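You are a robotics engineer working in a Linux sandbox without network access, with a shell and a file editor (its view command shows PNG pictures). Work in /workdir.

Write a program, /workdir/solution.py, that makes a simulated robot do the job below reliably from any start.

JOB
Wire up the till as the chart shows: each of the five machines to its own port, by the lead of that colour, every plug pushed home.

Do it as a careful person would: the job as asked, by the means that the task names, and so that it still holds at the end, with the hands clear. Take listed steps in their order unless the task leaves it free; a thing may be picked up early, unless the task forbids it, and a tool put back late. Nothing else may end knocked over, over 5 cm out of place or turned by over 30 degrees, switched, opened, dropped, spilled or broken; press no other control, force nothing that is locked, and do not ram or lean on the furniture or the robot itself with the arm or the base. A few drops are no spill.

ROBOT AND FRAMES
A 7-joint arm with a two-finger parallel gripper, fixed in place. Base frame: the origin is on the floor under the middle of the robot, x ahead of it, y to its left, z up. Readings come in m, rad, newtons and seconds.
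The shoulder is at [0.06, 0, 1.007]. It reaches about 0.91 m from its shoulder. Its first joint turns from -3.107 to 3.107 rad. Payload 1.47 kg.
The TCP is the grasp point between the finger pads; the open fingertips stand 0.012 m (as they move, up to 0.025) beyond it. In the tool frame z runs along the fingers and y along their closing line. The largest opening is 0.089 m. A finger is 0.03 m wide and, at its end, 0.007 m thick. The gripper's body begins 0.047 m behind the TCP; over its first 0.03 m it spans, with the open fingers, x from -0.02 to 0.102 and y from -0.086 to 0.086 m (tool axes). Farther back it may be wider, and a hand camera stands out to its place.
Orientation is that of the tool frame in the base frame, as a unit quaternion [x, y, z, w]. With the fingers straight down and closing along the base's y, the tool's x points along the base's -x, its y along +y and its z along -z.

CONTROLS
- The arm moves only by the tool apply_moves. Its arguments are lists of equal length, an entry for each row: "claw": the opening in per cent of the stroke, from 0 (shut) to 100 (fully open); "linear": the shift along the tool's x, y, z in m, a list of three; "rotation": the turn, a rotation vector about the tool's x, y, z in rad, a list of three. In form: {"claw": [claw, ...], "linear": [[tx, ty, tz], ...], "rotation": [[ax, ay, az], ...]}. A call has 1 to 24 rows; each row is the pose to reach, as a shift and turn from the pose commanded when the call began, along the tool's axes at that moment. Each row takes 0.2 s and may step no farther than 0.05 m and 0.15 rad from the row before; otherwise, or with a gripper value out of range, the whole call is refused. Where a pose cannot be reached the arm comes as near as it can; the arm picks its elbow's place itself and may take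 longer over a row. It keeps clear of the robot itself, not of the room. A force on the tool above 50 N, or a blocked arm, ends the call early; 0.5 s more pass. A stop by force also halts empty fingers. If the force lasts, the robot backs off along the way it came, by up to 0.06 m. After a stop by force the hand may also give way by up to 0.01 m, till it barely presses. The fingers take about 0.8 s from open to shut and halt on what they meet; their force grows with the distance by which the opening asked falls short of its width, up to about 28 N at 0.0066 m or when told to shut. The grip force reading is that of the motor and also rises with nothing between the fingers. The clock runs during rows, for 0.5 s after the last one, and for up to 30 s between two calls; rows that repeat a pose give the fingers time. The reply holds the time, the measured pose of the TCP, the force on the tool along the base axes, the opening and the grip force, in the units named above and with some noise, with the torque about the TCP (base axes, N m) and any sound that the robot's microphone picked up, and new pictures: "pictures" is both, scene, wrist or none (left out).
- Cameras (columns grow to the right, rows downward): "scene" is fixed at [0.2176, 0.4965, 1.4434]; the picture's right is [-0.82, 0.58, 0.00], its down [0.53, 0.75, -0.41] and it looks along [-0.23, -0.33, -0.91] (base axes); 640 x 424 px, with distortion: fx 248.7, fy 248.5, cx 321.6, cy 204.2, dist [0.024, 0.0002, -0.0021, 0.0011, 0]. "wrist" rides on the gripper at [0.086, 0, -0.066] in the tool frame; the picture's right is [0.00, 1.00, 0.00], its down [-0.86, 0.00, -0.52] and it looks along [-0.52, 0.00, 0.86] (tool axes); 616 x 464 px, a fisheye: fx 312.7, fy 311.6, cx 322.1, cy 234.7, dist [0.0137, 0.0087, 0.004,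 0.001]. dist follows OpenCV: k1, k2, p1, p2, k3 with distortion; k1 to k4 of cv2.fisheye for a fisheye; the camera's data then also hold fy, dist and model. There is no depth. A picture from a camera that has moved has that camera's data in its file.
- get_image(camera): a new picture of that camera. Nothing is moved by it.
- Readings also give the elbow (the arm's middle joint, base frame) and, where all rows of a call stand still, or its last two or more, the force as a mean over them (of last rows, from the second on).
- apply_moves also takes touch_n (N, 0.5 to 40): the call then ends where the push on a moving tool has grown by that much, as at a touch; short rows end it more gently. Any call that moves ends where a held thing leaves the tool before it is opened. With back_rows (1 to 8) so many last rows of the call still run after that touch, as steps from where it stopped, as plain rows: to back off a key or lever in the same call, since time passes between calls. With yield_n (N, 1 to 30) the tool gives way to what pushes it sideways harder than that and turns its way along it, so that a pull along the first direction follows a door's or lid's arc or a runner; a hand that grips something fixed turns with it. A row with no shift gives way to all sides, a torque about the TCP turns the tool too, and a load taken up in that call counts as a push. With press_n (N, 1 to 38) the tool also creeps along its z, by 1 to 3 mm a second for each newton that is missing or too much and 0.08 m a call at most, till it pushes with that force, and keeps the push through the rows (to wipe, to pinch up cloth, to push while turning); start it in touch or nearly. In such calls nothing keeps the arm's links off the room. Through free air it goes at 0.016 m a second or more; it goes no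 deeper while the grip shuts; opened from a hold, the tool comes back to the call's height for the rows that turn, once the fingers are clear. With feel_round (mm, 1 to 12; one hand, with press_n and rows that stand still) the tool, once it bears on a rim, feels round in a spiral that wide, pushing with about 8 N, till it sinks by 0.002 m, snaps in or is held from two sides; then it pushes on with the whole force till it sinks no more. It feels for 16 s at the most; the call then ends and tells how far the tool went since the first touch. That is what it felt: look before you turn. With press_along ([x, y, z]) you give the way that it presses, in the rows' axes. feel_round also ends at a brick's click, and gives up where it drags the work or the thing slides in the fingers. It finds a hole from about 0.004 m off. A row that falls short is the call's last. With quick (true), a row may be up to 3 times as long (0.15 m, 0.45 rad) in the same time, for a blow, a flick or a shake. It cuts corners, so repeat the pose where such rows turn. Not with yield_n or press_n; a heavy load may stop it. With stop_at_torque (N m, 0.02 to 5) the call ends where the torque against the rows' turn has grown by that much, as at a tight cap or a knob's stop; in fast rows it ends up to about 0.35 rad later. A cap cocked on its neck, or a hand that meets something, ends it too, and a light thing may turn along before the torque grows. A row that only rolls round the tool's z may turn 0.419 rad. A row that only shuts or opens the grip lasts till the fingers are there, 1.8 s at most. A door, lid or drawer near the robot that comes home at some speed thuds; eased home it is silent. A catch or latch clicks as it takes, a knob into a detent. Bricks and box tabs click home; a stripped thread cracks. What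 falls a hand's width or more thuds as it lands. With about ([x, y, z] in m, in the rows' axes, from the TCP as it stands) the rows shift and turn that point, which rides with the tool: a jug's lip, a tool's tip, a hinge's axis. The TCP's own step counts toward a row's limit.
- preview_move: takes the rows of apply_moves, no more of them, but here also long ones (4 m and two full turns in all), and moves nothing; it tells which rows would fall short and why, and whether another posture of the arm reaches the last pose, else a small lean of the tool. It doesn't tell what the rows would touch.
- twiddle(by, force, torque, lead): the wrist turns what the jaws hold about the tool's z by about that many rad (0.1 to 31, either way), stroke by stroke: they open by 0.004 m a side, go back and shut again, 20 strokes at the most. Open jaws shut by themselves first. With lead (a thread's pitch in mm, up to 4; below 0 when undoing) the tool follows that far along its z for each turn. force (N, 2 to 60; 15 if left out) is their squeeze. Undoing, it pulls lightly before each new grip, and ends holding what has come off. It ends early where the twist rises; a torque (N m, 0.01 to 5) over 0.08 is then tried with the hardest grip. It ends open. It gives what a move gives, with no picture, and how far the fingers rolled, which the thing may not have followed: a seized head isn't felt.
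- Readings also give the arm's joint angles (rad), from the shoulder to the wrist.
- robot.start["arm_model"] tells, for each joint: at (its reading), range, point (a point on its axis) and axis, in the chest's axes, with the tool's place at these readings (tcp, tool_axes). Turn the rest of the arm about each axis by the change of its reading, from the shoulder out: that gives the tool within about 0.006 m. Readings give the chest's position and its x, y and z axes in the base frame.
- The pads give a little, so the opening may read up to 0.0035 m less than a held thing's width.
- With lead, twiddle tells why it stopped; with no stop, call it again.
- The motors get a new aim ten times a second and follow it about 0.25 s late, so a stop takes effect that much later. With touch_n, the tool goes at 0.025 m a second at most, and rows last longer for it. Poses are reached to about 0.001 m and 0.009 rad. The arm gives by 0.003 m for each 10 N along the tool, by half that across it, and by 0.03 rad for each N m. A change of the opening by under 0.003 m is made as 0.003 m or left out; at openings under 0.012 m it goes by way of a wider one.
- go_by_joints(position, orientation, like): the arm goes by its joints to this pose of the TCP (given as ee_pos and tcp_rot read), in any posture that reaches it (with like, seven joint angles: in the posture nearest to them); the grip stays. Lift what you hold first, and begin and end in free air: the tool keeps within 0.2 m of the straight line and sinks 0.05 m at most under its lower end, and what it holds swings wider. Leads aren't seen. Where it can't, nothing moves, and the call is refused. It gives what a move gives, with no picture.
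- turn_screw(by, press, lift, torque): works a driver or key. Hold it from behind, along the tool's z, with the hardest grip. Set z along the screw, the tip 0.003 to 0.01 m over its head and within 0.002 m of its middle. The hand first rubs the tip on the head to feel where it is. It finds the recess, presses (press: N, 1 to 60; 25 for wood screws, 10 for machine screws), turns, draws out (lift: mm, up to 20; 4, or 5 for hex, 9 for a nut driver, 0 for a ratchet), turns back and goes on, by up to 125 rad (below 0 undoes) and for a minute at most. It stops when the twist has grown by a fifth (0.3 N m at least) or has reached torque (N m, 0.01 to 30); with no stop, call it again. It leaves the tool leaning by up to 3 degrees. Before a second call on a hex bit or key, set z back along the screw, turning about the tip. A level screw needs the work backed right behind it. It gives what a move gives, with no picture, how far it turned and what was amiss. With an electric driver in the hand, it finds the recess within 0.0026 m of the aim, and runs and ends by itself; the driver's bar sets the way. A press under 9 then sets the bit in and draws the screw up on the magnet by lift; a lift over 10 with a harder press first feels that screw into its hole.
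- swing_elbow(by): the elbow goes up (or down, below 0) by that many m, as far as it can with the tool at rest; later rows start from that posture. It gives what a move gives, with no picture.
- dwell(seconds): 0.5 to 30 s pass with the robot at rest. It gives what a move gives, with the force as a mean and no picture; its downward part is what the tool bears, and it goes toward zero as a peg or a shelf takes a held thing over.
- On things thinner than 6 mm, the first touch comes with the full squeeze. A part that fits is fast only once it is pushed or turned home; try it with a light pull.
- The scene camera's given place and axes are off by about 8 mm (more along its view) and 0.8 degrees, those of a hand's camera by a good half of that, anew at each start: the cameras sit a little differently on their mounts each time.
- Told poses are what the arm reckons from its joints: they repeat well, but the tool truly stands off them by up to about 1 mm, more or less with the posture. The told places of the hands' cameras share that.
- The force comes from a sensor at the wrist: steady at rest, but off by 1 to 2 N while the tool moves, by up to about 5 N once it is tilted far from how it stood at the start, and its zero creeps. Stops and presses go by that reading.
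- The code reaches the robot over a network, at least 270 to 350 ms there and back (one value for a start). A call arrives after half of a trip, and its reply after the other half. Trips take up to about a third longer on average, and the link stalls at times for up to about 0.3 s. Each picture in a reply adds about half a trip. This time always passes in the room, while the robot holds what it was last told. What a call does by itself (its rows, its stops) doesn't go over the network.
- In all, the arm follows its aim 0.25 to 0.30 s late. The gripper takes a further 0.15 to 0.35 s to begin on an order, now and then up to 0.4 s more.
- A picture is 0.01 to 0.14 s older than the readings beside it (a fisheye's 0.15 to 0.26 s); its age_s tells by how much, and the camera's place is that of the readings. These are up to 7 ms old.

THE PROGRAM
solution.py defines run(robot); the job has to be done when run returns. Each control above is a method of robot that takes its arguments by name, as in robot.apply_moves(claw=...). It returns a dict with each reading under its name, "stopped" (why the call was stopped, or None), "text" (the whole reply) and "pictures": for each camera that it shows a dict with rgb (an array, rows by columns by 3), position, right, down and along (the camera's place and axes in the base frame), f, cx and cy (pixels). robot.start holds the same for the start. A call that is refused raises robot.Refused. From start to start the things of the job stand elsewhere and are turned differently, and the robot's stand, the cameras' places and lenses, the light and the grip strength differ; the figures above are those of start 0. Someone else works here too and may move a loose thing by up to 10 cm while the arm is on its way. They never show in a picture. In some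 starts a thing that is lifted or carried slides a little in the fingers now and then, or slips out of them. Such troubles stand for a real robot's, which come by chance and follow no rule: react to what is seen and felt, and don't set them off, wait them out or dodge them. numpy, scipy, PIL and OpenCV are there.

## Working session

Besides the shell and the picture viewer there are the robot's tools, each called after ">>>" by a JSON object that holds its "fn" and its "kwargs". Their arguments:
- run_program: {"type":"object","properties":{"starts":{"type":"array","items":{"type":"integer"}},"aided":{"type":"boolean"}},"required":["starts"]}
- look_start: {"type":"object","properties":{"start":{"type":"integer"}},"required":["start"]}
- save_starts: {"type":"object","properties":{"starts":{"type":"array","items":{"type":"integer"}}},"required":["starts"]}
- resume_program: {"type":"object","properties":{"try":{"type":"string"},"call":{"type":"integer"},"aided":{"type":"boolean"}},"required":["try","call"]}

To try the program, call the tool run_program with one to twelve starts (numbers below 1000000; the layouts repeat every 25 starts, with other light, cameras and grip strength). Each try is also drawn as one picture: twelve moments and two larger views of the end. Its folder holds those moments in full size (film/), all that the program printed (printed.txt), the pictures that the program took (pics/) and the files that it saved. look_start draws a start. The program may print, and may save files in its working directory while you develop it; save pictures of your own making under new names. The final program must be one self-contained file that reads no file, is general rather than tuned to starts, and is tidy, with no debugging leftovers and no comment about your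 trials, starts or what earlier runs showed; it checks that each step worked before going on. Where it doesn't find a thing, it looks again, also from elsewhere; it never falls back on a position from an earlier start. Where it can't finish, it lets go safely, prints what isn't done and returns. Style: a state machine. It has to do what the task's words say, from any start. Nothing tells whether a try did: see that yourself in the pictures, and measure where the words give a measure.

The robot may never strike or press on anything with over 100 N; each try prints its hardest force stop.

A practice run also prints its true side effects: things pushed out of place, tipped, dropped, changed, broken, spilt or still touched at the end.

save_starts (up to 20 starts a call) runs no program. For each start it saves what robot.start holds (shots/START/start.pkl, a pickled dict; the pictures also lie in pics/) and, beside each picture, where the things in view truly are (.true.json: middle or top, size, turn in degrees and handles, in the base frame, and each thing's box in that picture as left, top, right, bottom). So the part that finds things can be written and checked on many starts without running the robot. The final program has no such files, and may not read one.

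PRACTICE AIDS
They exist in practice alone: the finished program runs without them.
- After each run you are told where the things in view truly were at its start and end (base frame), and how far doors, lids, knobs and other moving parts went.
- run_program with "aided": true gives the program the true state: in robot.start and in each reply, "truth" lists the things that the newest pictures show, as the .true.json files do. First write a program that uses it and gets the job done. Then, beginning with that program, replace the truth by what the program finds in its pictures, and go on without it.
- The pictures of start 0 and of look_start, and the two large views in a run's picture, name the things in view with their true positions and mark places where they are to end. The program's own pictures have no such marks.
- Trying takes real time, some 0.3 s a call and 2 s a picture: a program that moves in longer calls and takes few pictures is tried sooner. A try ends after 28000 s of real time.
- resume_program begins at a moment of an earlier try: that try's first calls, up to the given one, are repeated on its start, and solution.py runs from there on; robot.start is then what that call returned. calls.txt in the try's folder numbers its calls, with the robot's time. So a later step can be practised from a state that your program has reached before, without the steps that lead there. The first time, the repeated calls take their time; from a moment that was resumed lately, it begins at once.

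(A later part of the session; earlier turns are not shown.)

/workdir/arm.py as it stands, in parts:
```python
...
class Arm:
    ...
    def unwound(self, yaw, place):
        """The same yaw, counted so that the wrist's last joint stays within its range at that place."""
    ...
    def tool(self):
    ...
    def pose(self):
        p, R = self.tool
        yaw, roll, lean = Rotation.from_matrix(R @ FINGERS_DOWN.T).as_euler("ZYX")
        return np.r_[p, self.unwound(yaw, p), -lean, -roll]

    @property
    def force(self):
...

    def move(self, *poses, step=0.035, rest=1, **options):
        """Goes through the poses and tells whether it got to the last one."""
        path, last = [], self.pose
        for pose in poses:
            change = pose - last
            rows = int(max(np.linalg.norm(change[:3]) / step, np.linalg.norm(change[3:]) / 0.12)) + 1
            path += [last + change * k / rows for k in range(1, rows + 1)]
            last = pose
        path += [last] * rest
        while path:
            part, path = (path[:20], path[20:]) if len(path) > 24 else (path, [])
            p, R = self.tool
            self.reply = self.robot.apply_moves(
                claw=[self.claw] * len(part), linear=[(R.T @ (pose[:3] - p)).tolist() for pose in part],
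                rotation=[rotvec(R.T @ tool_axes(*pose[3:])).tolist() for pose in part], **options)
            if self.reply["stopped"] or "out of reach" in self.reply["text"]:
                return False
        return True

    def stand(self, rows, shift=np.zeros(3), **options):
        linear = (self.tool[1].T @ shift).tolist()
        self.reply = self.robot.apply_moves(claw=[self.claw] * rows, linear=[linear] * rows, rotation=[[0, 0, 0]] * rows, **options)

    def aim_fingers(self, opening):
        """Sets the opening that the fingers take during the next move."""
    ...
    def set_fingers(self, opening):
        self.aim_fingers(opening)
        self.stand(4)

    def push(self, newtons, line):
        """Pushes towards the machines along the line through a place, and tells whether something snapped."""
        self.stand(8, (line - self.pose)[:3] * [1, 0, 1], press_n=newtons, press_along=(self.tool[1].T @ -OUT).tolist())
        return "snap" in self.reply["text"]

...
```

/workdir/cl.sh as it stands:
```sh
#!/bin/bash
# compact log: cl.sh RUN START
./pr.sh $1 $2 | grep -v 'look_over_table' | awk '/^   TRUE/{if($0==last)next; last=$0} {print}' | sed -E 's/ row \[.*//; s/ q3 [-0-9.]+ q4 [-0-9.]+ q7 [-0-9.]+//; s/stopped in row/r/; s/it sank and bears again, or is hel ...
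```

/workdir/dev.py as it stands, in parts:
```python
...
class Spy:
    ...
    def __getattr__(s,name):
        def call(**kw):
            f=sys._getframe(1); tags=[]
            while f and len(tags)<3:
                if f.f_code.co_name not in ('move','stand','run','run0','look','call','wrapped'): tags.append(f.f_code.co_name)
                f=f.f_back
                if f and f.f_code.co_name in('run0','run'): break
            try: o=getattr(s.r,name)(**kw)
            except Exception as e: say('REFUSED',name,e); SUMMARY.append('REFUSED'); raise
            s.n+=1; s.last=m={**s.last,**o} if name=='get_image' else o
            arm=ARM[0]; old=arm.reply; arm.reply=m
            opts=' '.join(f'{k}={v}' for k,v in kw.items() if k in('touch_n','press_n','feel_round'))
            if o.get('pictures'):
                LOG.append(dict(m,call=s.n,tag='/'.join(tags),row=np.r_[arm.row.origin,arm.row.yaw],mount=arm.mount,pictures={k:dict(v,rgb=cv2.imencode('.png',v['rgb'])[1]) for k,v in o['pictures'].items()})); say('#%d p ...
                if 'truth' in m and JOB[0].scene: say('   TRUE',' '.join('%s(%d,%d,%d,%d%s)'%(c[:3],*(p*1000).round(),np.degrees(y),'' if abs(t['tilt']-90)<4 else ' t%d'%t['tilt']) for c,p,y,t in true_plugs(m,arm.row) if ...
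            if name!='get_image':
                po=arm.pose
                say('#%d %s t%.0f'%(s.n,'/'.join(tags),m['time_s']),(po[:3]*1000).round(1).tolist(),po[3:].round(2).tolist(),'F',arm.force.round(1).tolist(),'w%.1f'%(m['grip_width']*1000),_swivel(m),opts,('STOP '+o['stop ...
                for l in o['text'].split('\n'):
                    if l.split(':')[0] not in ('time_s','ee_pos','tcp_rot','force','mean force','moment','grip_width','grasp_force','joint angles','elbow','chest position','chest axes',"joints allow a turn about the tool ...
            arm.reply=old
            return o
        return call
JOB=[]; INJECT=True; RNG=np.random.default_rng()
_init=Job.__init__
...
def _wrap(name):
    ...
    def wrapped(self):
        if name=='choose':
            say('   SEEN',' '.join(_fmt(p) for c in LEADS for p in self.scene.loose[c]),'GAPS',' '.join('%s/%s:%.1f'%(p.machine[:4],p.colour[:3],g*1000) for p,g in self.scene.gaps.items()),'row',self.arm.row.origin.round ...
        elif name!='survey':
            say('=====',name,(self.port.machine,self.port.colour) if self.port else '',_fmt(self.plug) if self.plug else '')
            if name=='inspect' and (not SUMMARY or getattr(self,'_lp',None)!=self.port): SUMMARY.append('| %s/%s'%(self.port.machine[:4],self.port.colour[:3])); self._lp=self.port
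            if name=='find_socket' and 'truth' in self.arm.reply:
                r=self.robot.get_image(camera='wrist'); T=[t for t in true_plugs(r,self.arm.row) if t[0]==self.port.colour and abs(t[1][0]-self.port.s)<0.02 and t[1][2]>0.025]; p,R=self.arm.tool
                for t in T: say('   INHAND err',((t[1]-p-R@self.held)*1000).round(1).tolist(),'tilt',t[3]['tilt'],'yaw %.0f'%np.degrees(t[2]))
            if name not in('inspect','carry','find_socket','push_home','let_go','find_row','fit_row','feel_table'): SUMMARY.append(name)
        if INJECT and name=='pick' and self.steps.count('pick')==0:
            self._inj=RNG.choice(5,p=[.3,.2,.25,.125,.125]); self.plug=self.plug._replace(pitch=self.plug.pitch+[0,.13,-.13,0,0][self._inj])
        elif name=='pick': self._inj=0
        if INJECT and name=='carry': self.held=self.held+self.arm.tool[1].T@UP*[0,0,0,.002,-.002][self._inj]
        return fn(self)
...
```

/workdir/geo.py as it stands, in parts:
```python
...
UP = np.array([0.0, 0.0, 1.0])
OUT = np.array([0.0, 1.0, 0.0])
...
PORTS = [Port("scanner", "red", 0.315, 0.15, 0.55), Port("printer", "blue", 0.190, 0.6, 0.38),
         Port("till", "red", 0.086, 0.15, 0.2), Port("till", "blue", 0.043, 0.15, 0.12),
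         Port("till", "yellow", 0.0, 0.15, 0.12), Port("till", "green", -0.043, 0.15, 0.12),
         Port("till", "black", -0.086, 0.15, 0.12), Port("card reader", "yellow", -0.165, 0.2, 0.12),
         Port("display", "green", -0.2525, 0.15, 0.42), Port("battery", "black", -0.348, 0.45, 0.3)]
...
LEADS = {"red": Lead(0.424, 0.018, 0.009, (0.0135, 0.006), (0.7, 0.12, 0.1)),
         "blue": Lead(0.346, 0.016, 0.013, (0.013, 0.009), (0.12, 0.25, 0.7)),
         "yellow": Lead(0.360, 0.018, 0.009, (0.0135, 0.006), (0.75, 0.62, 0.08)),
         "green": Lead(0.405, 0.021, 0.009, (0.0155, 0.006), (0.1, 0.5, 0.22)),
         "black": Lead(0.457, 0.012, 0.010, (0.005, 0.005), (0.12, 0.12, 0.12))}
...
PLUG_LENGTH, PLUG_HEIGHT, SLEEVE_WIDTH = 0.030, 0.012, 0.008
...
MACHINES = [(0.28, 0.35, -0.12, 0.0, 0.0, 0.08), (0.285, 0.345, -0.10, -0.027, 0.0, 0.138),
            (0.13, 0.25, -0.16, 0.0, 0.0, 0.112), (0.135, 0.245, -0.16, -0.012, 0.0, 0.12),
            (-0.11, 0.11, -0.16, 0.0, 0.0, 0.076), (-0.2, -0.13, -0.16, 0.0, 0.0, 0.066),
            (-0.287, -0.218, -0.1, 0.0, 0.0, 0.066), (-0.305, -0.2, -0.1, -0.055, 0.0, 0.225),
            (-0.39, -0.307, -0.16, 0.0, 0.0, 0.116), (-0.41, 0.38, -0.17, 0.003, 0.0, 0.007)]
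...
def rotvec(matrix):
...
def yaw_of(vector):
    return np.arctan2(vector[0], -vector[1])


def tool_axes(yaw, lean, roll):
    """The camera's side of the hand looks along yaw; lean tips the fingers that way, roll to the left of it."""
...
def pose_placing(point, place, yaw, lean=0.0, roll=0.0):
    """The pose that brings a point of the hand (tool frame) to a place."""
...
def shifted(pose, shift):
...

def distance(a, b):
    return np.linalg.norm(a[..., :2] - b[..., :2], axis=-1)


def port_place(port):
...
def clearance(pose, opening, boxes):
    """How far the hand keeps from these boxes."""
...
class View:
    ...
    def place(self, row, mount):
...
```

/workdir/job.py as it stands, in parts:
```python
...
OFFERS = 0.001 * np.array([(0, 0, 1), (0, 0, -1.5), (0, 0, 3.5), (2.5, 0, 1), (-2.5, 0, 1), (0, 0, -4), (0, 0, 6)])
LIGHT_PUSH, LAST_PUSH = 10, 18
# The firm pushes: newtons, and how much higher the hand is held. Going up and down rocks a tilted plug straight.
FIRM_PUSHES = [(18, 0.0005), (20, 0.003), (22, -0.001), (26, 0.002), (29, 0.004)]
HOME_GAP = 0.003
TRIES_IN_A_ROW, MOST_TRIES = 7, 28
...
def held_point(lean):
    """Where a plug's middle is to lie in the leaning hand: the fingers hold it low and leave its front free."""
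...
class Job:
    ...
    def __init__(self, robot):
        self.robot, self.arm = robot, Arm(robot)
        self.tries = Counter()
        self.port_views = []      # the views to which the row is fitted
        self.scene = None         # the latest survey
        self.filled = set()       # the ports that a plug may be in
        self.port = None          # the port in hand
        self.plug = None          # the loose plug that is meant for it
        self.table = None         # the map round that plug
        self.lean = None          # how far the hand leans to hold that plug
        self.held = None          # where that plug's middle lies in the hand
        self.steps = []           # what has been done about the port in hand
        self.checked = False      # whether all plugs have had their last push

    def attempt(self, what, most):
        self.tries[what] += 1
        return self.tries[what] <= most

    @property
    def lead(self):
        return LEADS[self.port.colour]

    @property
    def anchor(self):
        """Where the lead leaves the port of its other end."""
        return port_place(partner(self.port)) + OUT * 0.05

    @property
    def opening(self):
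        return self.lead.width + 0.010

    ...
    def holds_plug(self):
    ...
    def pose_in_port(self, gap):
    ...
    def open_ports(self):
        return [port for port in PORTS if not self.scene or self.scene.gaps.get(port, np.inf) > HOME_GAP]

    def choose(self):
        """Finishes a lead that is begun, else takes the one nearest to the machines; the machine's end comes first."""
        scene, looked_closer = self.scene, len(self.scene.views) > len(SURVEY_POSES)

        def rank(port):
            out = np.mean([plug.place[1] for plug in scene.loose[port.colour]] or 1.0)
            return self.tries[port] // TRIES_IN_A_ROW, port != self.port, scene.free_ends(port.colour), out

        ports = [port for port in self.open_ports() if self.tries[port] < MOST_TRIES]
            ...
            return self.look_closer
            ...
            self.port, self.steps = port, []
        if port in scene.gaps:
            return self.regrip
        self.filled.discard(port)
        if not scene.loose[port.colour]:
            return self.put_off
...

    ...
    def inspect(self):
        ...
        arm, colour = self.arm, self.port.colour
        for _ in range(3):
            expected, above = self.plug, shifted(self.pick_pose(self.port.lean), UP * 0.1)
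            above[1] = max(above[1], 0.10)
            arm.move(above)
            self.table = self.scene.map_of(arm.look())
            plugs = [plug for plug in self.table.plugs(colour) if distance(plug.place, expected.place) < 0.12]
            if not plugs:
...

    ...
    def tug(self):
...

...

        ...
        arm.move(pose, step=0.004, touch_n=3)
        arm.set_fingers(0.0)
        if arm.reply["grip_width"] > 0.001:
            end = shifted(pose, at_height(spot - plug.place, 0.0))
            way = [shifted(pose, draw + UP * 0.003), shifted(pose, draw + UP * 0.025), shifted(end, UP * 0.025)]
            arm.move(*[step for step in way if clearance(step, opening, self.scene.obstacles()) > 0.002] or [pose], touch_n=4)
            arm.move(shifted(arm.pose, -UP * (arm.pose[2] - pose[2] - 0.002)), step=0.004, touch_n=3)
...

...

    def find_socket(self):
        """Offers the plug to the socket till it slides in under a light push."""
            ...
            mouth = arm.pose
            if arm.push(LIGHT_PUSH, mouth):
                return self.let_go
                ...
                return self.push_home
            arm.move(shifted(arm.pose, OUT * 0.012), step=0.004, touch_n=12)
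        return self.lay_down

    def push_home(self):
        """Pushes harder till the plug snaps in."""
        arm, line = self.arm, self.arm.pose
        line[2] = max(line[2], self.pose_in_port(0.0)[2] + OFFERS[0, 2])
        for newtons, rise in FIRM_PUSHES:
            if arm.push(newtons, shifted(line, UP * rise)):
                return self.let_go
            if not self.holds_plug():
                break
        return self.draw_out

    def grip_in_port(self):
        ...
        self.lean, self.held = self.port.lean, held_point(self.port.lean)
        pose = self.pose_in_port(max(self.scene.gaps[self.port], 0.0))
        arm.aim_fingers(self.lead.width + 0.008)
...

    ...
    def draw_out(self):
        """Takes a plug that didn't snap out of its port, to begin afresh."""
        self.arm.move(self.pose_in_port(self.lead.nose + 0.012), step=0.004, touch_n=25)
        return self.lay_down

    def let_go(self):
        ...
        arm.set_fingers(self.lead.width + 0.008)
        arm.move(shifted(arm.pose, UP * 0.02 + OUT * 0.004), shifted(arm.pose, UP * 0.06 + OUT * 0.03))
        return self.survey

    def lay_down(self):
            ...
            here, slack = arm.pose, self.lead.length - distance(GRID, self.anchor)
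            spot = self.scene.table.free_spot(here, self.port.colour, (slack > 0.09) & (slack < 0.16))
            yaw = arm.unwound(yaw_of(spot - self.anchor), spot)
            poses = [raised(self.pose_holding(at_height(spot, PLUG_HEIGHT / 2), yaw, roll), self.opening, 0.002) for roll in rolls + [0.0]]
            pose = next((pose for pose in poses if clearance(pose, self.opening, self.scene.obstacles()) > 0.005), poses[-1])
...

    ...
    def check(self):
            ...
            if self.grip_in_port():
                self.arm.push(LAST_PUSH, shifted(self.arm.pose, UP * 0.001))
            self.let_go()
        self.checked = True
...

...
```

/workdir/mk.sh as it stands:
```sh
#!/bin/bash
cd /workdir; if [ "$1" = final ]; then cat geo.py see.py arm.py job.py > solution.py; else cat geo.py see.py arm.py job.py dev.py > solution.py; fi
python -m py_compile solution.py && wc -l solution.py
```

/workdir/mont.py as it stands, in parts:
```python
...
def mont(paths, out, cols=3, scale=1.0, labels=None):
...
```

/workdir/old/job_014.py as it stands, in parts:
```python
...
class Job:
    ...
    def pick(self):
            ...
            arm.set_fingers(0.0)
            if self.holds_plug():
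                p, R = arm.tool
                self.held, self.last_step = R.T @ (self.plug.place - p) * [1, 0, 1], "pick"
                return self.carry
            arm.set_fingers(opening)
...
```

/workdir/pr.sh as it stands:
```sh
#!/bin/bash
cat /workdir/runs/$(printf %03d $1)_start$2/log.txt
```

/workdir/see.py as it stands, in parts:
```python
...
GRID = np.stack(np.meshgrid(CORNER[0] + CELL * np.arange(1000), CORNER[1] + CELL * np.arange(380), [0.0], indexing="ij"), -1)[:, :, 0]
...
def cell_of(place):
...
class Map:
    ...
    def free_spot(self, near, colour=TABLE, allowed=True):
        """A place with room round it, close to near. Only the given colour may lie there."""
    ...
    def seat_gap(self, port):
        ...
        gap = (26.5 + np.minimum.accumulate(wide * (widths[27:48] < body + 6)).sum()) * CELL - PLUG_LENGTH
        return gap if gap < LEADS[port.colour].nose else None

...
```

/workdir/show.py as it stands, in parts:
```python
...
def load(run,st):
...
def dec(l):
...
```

```bash
cd /workdir && ./cl.sh 16 2 | grep -n -A62 "===== pick ('till','blue')" | cut -c1-200 | head -64
```

```text
74:===== pick ('till','blue') blu(36,56,-65|0.77)
75-#69 pick t153 [50.8,62.9,55.1] [-1.14,0.53,0] F [0,0.3,0.1] w26.4   
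76-#70 pick t156 [51.1,62.6,30.7] [-1.14,0.54,0.0] F [-0.1,0.2,0.2] w26.4 touch_n=3  
77-#71 set_fingers/pick t158 [51.2,62.7,30.8] [-1.14,0.54,0.0] F [-0.1,0.2,0.2] w12.1   
78-===== lay_down ('till','blue') blu(36,56,-65|0.77)
79-#72 lay_down t165 [92.6,144.8,90.8] [1.0,0.4,0.0] F [-0.1,0.3,0.0] w12.1 touch_n=6  
80-#73 lay_down t171 [128.2,212.1,90.5] [3.5,0.4,0.0] F [-0.2,-0.1,-0.3] w12.1 touch_n=6  
81-#74 lay_down t173 [147.0,219.7,65.8] [3.51,0.4,0.9] F [0.2,0.1,0.0] w12.1   
82-#75 lay_down t176 [146.7,219.4,34.9] [3.52,0.41,0.9] F [-0.2,0.1,0.1] w12.1 touch_n=3  
83-#76 set_fingers/lay_down t178 [146.7,219.4,35.0] [3.52,0.41,0.9] F [-0.1,0.1,0.3] w26.0   
84-#77 lay_down t180 [146.7,239.2,125.3] [3.51,0.4,0.9] F [-0.1,0,-0.1] w26.0   
85-   TRUE red(-64,162,6,-91) red(360,146,6,88) blu(133,210,8,148) yel(198,187,6,103) yel(-135,268,6,-114) gre(184,129,6,96) gre(-220,90,6,-83) bla(65,223,6,87) bla(-390,221,6,-89)
86-   SEEN red(360,146,90|0.93) red(-63,163,-93|0.89) blu(132,208,123|0.75) yel(199,187,101|0.94) yel(-136,268,-114|0.92) gre(-220,90,-83|0.94) gre(184,129,96|0.87) bla(64,223,88|0.87) bla(-390,220,-8
87-===== inspect ('till','blue') blu(132,208,123|0.75)
88-#83 inspect t197 [126.6,202.8,127.1] [2.15,0.12,0.0] F [-0.1,0.4,0.1] w88.4   
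89-#84 pic23 inspect
90-#85 inspect t200 [67.2,297.2,127.4] [2.15,0.12,0.0] F [-0.2,0.4,-0.1] w88.4   
91-#86 pic24 inspect
92:===== pick ('till','blue') blu(130,206,123|0.72)
93-#87 pick t203 [123.5,201.7,53.7] [2.15,0.12,-0.01] F [-0.1,0.2,0.2] w25.5   
94-#88 pick t205 [124.0,201.3,29.6] [2.15,0.12,0.0] F [-0.1,0.7,1.2] w25.5 touch_n=3 STOP r 8: touch 
95-#89 set_fingers/pick t208 [124.0,201.3,29.9] [2.15,0.12,0.0] F [-0.2,0.7,1.1] w12.1   
96-===== lay_down ('till','blue') blu(130,206,123|0.72)
97-#90 lay_down t213 [126.8,216.9,86.7] [3.5,0.12,0] F [-0.4,0.1,-0.3] w12.1 touch_n=6  
98-#91 lay_down t216 [109.2,210.3,64.3] [3.5,0.12,-0.9] F [-0.4,0.3,-0.3] w12.1   
99-#92 lay_down t219 [109.2,210.0,34.7] [3.5,0.12,-0.9] F [-0.1,0.5,-0.4] w12.1 touch_n=3  
100-#93 set_fingers/lay_down t221 [109.2,210.0,34.8] [3.5,0.12,-0.9] F [0.1,0.3,0.2] w26.0   
101-#94 lay_down t223 [109.5,230.8,124.4] [3.5,0.12,-0.9] F [-0.1,0.4,-0.1] w26.0   
102-   TRUE red(-64,162,6,-91) red(360,146,6,88) blu(146,206,8,123) yel(199,186,6,103) yel(-135,268,6,-114) gre(184,129,6,96) gre(-220,90,6,-83) bla(65,223,6,87) bla(-390,221,6,-89)
103-   SEEN red(360,146,90|0.93) red(-63,162,-93|0.89) blu(144,204,120|0.75) yel(200,186,103|0.93) yel(-136,268,-114|0.93) gre(-220,90,-84|0.94) gre(184,129,96|0.88) bla(-390,220,-91|0.88) bla(64,222,
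104-===== inspect ('till','blue') blu(144,204,120|0.75)
105-#100 inspect t240 [138.0,199.5,126.9] [2.1,0.12,0.0] F [-0.3,0,0.0] w88.9   
106-#101 pic27 inspect
107-#102 inspect t242 [79.0,293.7,127.4] [2.09,0.12,0.0] F [0,0.1,0.2] w88.9   
108-#103 pic28 inspect
109:===== pick ('till','blue') blu(143,202,120|0.71)
110-#104 pick t245 [136.1,198.5,55.9] [2.09,0.12,0.0] F [0,0.4,0.3] w26.0   
111-#105 pick t248 [136.0,197.9,31.4] [2.09,0.12,0.0] F [0,0.4,0.7] w26.0 touch_n=3  
112-#106 set_fingers/pick t250 [136.0,198.0,31.6] [2.09,0.12,0.0] F [0,0.4,0.5] w12.1   
113-===== lay_down ('till','blue') blu(143,202,120|0.71)
114-#107 lay_down t256 [127.2,216.2,89.0] [3.5,0.11,0.0] F [-0.1,0.2,-0.3] w12.1 touch_n=6  
115-#108 lay_down t259 [145.4,224.3,64.5] [3.5,0.12,0.9] F [-0.1,0.1,0.2] w12.1   
116-#109 lay_down t261 [145.4,224.0,33.5] [3.51,0.12,0.9] F [-0.1,0.1,0.2] w12.1 touch_n=3  
117-#110 set_fingers/lay_down t263 [145.6,224.0,33.6] [3.51,0.12,0.9] F [0,0.0,0.4] w26.0   
118-#111 lay_down t265 [145.4,244.2,124.1] [3.5,0.12,0.89] F [0.0,0.0,0.3] w26.0   
119-   TRUE red(-64,162,6,-91) red(360,146,6,88) blu(131,208,8,153) yel(199,185,6,103) yel(-135,268,6,-114) gre(184,129,6,96) gre(-220,90,6,-83) bla(65,223,6,87) bla(-390,221,6,-89)
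120-   SEEN red(-62,162,-93|0.92) red(360,146,88|0.92) blu(130,207,125|0.74) yel(200,185,103|0.94) yel(-135,267,-114|0.92) gre(-220,90,-84|0.93) gre(184,129,96|0.86) bla(-390,220,-91|0.89) bla(63,223,
121-===== inspect ('till','blue') blu(130,207,125|0.74)
122-#117 inspect t282 [124.0,201.3,126.1] [2.18,0.12,0.0] F [0,0.1,0.0] w88.9   
123-#118 pic31 inspect
124-#119 inspect t284 [57.5,289.9,127.5] [2.19,0.12,0.0] F [0.1,0.2,0.2] w88.9   
125-#120 pic32 inspect
126:===== pick ('till','blue') blu(128,205,125|0.71)
127-#121 pick t288 [121.4,201.3,53.7] [2.19,0.12,0] F [0.1,0.4,0.2] w26.4   
128-#122 pick t290 [122.3,200.0,29.4] [2.19,0.12,0] F [-0.4,0.8,1.4] w26.4 touch_n=3 STOP r 8: touch 
129-#123 set_fingers/pick t292 [122.3,200.0,29.8] [2.19,0.12,0] F [-0.1,0.7,1.1] w12.1   
130-===== lay_down ('till','blue') blu(128,205,125|0.71)
131-#124 lay_down t298 [128.7,218.9,87.3] [3.49,0.12,0] F [-0.1,0.2,-0.2] w12.1 touch_n=6  
132-#125 lay_down t301 [111.1,211.8,64.0] [3.49,0.12,-0.9] F [-0.2,0.2,-0.4] w12.1   
133-#126 lay_down t303 [110.4,211.9,34.0] [3.49,0.12,-0.9] F [0,0.3,-0.2] w12.1 touch_n=3  
134-#127 set_fingers/lay_down t305 [110.5,212.1,34.3] [3.49,0.12,-0.9] F [0.4,0.5,0.8] w25.5   
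135-#128 lay_down t308 [111.0,232.2,123.6] [3.49,0.12,-0.9] F [-0.1,0.4,-0.2] w26.0   
136-   TRUE red(-64,162,6,-91) red(360,146,6,88) blu(147,206,8,124) yel(200,184,6,102) yel(-135,268,6,-114) gre(184,129,6,96) gre(-220,90,6,-83) bla(65,223,6,87) bla(-390,221,6,-89)
137-   SEEN red(360,146,88|0.92) red(-63,162,-93|0.90) blu(145,204,120|0.74) yel(200,185,103|0.94) yel(-135,267,-116|0.93) gre(-220,90,-84|0.94) gre(184,129,96|0.89) bla(-390,220,-91|0.89) bla(64,222,
```

```bash
cd /workdir && cat > t14.py <<'EOF'
exec(open('geo.py').read()+open('see.py').read()+open('arm.py').read()+open('job.py').read())
for port in PORTS:
    out=[]
    held=held_point(port.lean)
    for gap in (0.005,0.0):
        for t in (0,-0.05,-0.1,-0.15,-0.2,0.25):
            pose=pose_placing(held,port_place(port)+OUT*(PLUG_LENGTH/2+gap),0.0,port.lean)
            pivot=tool_axes(*pose[3:]).T@(port_place(port)-pose[:3])
            p2=pose_placing(pivot,port_place(port),0.0,port.lean+t)
            out.append(clearance(p2,LEADS[port.colour].width,MACHINES)*1000)
    print(port.machine,port.colour,port.lean,np.round(out,0))
EOF
python t14.py; grep -h -m3 -o "the commanded.*" runs/016_start2/calls.txt | head -3; sed -n 45,60p runs/016_start2/calls.txt | cut -c1-300
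```

```text
scanner red 0.55 [10.  9.  8.  4.  2. 12.  5.  5.  4.  3.  0.  8.]
printer blue 0.38 [10. 10.  9.  8.  7. 11.  5.  5.  4.  4.  4.  6.]
till red 0.2 [10.  9.  5.  1.  1. 10.  5.  4.  0.  0.  0.  5.]
till blue 0.12 [10. 10.  9.  8.  6.  9.  5.  5.  4.  3.  1.  5.]
till yellow 0.12 [10. 10.  9.  8.  6.  9.  5.  5.  4.  3.  1.  5.]
till green 0.12 [10. 10.  9.  8.  6.  9.  5.  5.  4.  3.  1.  5.]
till black 0.12 [10. 10.  9.  8.  6.  9.  5.  5.  4.  3.  1.  5.]
card reader yellow 0.12 [10. 10.  9.  8.  7.  9.  5.  5.  4.  3.  2.  5.]
display green 0.42 [ 10.   9.   3.  -2.  -7.  12.   5.   4.  -2.  -7. -12.   7.]
battery black 0.3 [10. 10.  9.  7.  4. 11.  5.  5.  5.  3. -0.  6.]
45 108.1 s apply_moves
46 108.4 s get_image
47 109.8 s apply_moves
48 111.5 s apply_moves
49 114.0 s apply_moves
50 115.6 s apply_moves
51 117.0 s apply_moves
52 119.0 s apply_moves
53 121.5 s apply_moves
54 123.9 s apply_moves
55 126.4 s apply_moves
56 128.8 s apply_moves
57 131.3 s apply_moves
58 133.7 s apply_moves
59 136.6 s apply_moves
60 138.3 s apply_moves
```

```bash
cd /workdir && python - <<'EOF'
import pickle,cv2,numpy as np
from show import load,dec
L=load(16,2)['log']
from mont import mont
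ims=[]
for i in (19,23,24,27,28,31):
    im=dec(L[i])['pictures']['wrist']['rgb'][...,::-1]
    ims.append(cv2.resize(np.ascontiguousarray(im[60:330,150:500]),None,fx=1.5,fy=1.5))
mont(ims,'v/a.png',3,1.0,[str(i) for i in (19,23,24,27,28,31)])
EOF
```

```text
(no output)
```

View /workdir/v/a.png

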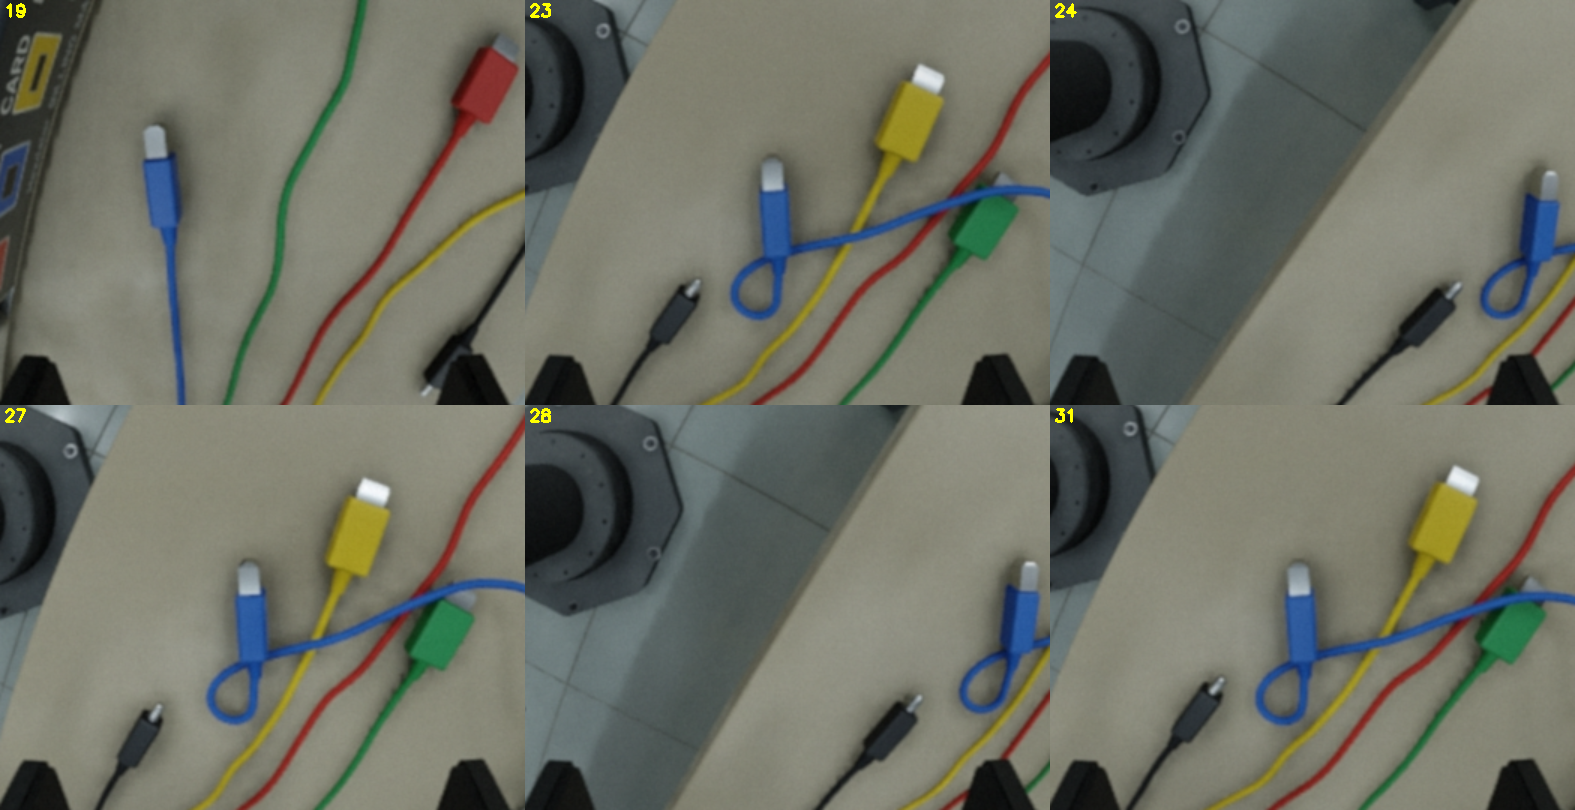

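```bash
cd /workdir && for f in geo see arm job dev; do cp $f.py old/${f}_016.py; done && python - <<'EOF'
import re
def sub(fn,a,b):
    s=open(fn).read(); assert s.count(a)==1,(fn,a,s.count(a)); open(fn,'w').write(s.replace(a,b))
sub('geo.py','''    return np.arctan2(vector[0], -vector[1])''','''    return np.arctan2(vector[..., 0], -vector[..., 1])''')
sub('geo.py','''def distance(a, b):''','''def tilted(pose, pivot, angle):
    """The pose, leaning farther by an angle about a place."""
    return pose_placing(tool_axes(*pose[3:]).T @ (pivot - pose[:3]), pivot, pose[3], pose[4] + angle, pose[5])


def distance(a, b):''')
sub('arm.py','''            p, R = self.tool
            self.reply = self.robot.apply_moves(
                claw=[self.claw] * len(part), linear=[(R.T @ (pose[:3] - p)).tolist() for pose in part],
                rotation=[rotvec(R.T @ tool_axes(*pose[3:])).tolist() for pose in part], **options)
''','''            self.send(part, **options)
''')
sub('arm.py','''    def move(self, *poses,''','''    def send(self, poses, **options):
        """Makes one call, with a row for each pose."""
        p, R = self.tool
        self.reply = self.robot.apply_moves(
            claw=[self.claw] * len(poses), linear=[(R.T @ (pose[:3] - p)).round(6).tolist() for pose in poses],
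            rotation=[rotvec(R.T @ tool_axes(*pose[3:])).round(6).tolist() for pose in poses], **options)

    def move(self, *poses,''')
sub('arm.py','''    def stand(self, rows, shift=np.zeros(3), **options):
        linear = (self.tool[1].T @ shift).tolist()
        self.reply = self.robot.apply_moves(claw=[self.claw] * rows, linear=[linear] * rows, rotation=[[0, 0, 0]] * rows, **options)

''','')
sub('arm.py','''        self.stand(4)
''','''        self.send([self.pose] * 4)
''')
sub('arm.py','''    def push(self, newtons, line):
        """Pushes towards the machines along the line through a place, and tells whether something snapped."""
        self.stand(8, (line - self.pose)[:3] * [1, 0, 1], press_n=newtons, press_along=(self.tool[1].T @ -OUT).tolist())
''','''    def push(self, newtons, goal):
        """Pushes towards the machines while the hand strains towards a pose, and tells whether something snapped."""
        rows = [self.pose + (goal - self.pose) * min(k / 3, 1) for k in range(1, 9)]
        self.send(rows, press_n=newtons, press_along=(self.tool[1].T @ -OUT).tolist())
''')
sub('arm.py','''    @property
    def force(self):
        return self.row.axes.T @ self.reply.get("mean force", self.reply["force"])

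''','')
sub('dev.py','''JOB=[]; INJECT''','''Arm.force=property(lambda self:self.row.axes.T @ self.reply.get("mean force", self.reply["force"]))
JOB=[]; INJECT''')
sub('dev.py',"('move','stand','run'","('move','send','run'")
sub('job.py','''LIGHT_PUSH, LAST_PUSH = 10, 18
# The firm pushes: newtons, and how much higher the hand is held. Going up and down rocks a tilted plug straight.
FIRM_PUSHES = [(18, 0.0005), (20, 0.003), (22, -0.001), (26, 0.002), (29, 0.004)]
''','''# Pushes: newtons, how much higher the hand strains and how much farther it leans. A tilted plug goes home once it is straight.
LIGHT_PUSH, FIRM_PUSH, HARD_PUSH = (10, 0.0, 0.0), (18, 0.001, 0.01), (28, 0.0, 0.04)
NOSE_RAISING, NOSE_LOWERING = [(20, 0.0, 0.1), (22, -0.002, 0.19)], [(20, 0.006, -0.03), (22, 0.011, -0.04)]
''')
sub('job.py','''        self.filled = set()       # the ports that a plug may be in
''','''        self.filled = set()       # the ports that a plug may be in
        self.snapped = set()      # those in which it was heard to snap
''')
sub('job.py','''        return [port for port in PORTS if not self.scene or self.scene.gaps.get(port, np.inf) > HOME_GAP]
''','''        return [port for port in PORTS if port not in self.snapped or self.scene.gaps.get(port, np.inf) > HOME_GAP]

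    def count_empty(self, port):
        self.filled.discard(port)
        self.snapped.discard(port)
''')
sub('job.py','''        self.filled.discard(port)
        if not scene.loose''','''        self.count_empty(port)
        if not scene.loose''')
sub('job.py','''    def find_socket(self):''','''    def push(self, *pushes):
        """Makes these pushes in turn till the plug snaps in, and tells whether it did."""
        last_rise = last_tilt = 0.0
        for newtons, rise, tilt in pushes:
            goal = shifted(tilted(self.arm.pose, port_place(self.port), tilt - last_tilt), UP * (rise - last_rise))
            last_rise, last_tilt = rise, tilt
            if self.holds_plug() and self.arm.push(newtons, goal):
                self.snapped.add(self.port)
                return True
        return False

    def find_socket(self):''')
sub('job.py','''            if arm.push(LIGHT_PUSH, mouth):''','''            if self.push(LIGHT_PUSH):''')
sub('job.py','''            arm.move(shifted(arm.pose, OUT * 0.012), step=0.004, touch_n=12)
        return self.lay_down
''','''            arm.move(shifted(arm.pose, OUT * 0.012), step=0.004, touch_n=12)
        return self.draw_out
''')
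sub('job.py','''        """Pushes harder till the plug snaps in."""
        arm, line = self.arm, self.arm.pose
        line[2] = max(line[2], self.pose_in_port(0.0)[2] + OFFERS[0, 2])
        for newtons, rise in FIRM_PUSHES:
            if arm.push(newtons, shifted(line, UP * rise)):
                return self.let_go
            if not self.holds_plug():
                break
        return self.draw_out
''','''        """Pushes harder till the plug snaps in. One that went in with the hand high is likely to point down."""
        high = self.arm.pose[2] > self.pose_in_port(0.0)[2] + 0.0003
        rocking = NOSE_RAISING + NOSE_LOWERING if high else NOSE_LOWERING + NOSE_RAISING
        return self.let_go if self.push(FIRM_PUSH, *rocking, HARD_PUSH) else self.draw_out
''')
sub('job.py','''            arm.set_fingers(0.0)
        return self.holds_plug()
''','''            arm.set_fingers(0.0)
            if arm.reply["grip_width"] < SLEEVE_WIDTH:
                self.count_empty(self.port)
        return self.holds_plug()
''')
sub('job.py','''        self.arm.move(self.pose_in_port(self.lead.nose + 0.012), step=0.004, touch_n=25)
        return self.lay_down
''','''        for _ in range(3):
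            if self.arm.pose[1] < self.pose_in_port(self.lead.nose + 0.006)[1]:
                self.arm.move(shifted(self.arm.pose, OUT * 0.02), step=0.004)
        self.snapped.discard(self.port)
        return self.lay_down
''')
sub('job.py','''UP * 0.02 + OUT * 0.004), shifted(arm.pose, UP * 0.06 + OUT * 0.03))''','''UP * 0.018 + OUT * 0.015), shifted(arm.pose, UP * 0.06 + OUT * 0.04))''')
sub('job.py','''            spot = self.scene.table.free_spot(here, self.port.colour, (slack > 0.09) & (slack < 0.16))
            yaw = arm.unwound(yaw_of(spot - self.anchor), spot)
''','''            yaws = arm.unwound(yaw_of(GRID - self.anchor), GRID)
            spot = self.scene.table.free_spot(here, self.port.colour, (slack > 0.09) & (slack < 0.16) & (abs(yaws - here[3]) < 2.2))
            yaw = yaws[tuple(cell_of(spot))]
''')
sub('job.py','''                self.arm.push(LAST_PUSH, shifted(self.arm.pose, UP * 0.001))
''','''                self.push(FIRM_PUSH)
''')
sub('see.py','''        return gap if gap < LEADS[port.colour].nose else None''','''        return gap if -0.0025 < gap < LEADS[port.colour].nose else None''')
EOF
./mk.sh; grep -n "GAPS" runs/016_start*/log.txt | grep -o '[a-z]*/[a-z]*:-[0-9.]*' | sort -t: -k2 -n | uniq -c | head; grep -n "set_fingers/let_go" runs/016_start2/log.txt | head -3 | cut -c1-80; grep -n "===== find_socket\|===== pick" runs/016_start21/log.txt | head -0; ./pr.sh 16 2 | grep -B1 -A1 "set_fingers/pick t158" | cut -c1-100
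```

```text
1116 solution.py
      7 till/bla:-3.5
      1 prin/blu:-1.7
      1 till/blu:-1.6
      1 till/blu:-1.5
      1 till/red:-1.3
      1 batt/bla:-1.2
      1 batt/bla:-1.1
      1 till/bla:-1.1
      5 batt/bla:-1.0
      1 prin/blu:-1.0
83:#59 set_fingers/let_go t137 [191.0, 26.5, 66.6] [0.0, 0.33, -0.01] F [-0.3, 0
295:#201 set_fingers/let_go t504 [-252.8, 28.1, 62.6] [0.0, 0.38, 0.0] F [-0.0, 
334:#226 set_fingers/let_go t557 [-42.8, 21.3, 58.4] [0.0, 0.07, -0.0] F [0.2, 0
#70 pick t156 [51.1, 62.6, 30.7] [-1.14, 0.54, 0.0] F [-0.1, 0.2, 0.2] w26.4 q3 -0.1 q4 1.6 q7 2.0 t
#71 set_fingers/pick t158 [51.2, 62.7, 30.8] [-1.14, 0.54, 0.0] F [-0.1, 0.2, 0.2] w12.1 q3 -0.1 q4 
===== lay_down ('till', 'blue') blu(36,56,-65|0.77)
```

```bash
cd /workdir && cat > ed.py <<'EOF'
def sub(fn,a,b):
    s=open(fn).read(); assert s.count(a)==1,(fn,a,s.count(a)); open(fn,'w').write(s.replace(a,b))
EOF
python - <<'EOF'
from ed import sub
sub('see.py','''        return gap if -0.0025 < gap < LEADS[port.colour].nose else None''','''        return gap if gap < LEADS[port.colour].nose else None''')
sub('job.py','''        if port in scene.gaps:
            return self.regrip
        self.count_empty(port)
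''','''        if port in self.filled:
            return self.regrip
''')
sub('job.py','''max(self.scene.gaps[self.port], 0.0))''','''max(self.scene.gaps.get(self.port, 0.0), 0.0))''')
sub('job.py','''        self.snapped.discard(self.port)
        return self.lay_down
''','''        if self.holds_plug():
            self.count_empty(self.port)
        return self.lay_down
''')
EOF
./mk.sh; sed -n '/def push(self, \*pushes)/,/def lay_down/p' job.py
```

```text
1116 solution.py
    def push(self, *pushes):
        """Makes these pushes in turn till the plug snaps in, and tells whether it did."""
        last_rise = last_tilt = 0.0
        for newtons, rise, tilt in pushes:
            goal = shifted(tilted(self.arm.pose, port_place(self.port), tilt - last_tilt), UP * (rise - last_rise))
            last_rise, last_tilt = rise, tilt
            if self.holds_plug() and self.arm.push(newtons, goal):
                self.snapped.add(self.port)
                return True
        return False

    def find_socket(self):
        """Offers the plug to the socket till it slides in under a light push."""
        arm = self.arm
        self.filled.add(self.port)
        for offer in OFFERS:
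            arm.move(shifted(self.pose_in_port(self.lead.nose + 0.005), offer), step=0.004, touch_n=12)
            arm.move(shifted(self.pose_in_port(0.0), offer), step=0.002, touch_n=3)
            if not self.holds_plug():
                break
            mouth = arm.pose
            if self.push(LIGHT_PUSH):
                return self.let_go
            if mouth[1] - arm.pose[1] > 0.0015:
                return self.push_home
            arm.move(shifted(arm.pose, OUT * 0.012), step=0.004, touch_n=12)
        return self.draw_out

    def push_home(self):
        """Pushes harder till the plug snaps in. One that went in with the hand high is likely to point down."""
        high = self.arm.pose[2] > self.pose_in_port(0.0)[2] + 0.0003
        rocking = NOSE_RAISING + NOSE_LOWERING if high else NOSE_LOWERING + NOSE_RAISING
        return self.let_go if self.push(FIRM_PUSH, *rocking, HARD_PUSH) else self.draw_out

    def grip_in_port(self):
        """Takes hold of the plug that sits in the port, and tells whether that worked."""
        arm = self.arm
        self.lean, self.held = self.port.lean, held_point(self.port.lean)
        pose = self.pose_in_port(max(self.scene.gaps.get(self.port, 0.0), 0.0))
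        arm.aim_fingers(self.lead.width + 0.008)
        arm.move(shifted(pose, UP * 0.08 + OUT * 0.05), shifted(pose, UP * 0.025))
        if arm.move(pose, step=0.004, touch_n=3):
            arm.set_fingers(0.0)
            if arm.reply["grip_width"] < SLEEVE_WIDTH:
                self.count_empty(self.port)
        return self.holds_plug()

    def regrip(self):
        """Pushes again at a plug that stands out of its port."""
        return self.push_home if self.grip_in_port() else self.let_go

    def draw_out(self):
        """Takes a plug that didn't snap out of its port, to begin afresh."""
        for _ in range(3):
            if self.arm.pose[1] < self.pose_in_port(self.lead.nose + 0.006)[1]:
                self.arm.move(shifted(self.arm.pose, OUT * 0.02), step=0.004)
        if self.holds_plug():
            self.count_empty(self.port)
        return self.lay_down

    def let_go(self):
        arm = self.arm
        arm.set_fingers(self.lead.width + 0.008)
        arm.move(shifted(arm.pose, UP * 0.018 + OUT * 0.015), shifted(arm.pose, UP * 0.06 + OUT * 0.04))
        return self.survey

    def lay_down(self):
```

```bash
cd /workdir && sed -i 's/p=\[.3,.2,.25,.125,.125\]/p=[.2,.22,.33,.125,.125]/' dev.py && ./mk.sh
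```

```text
1116 solution.py
```

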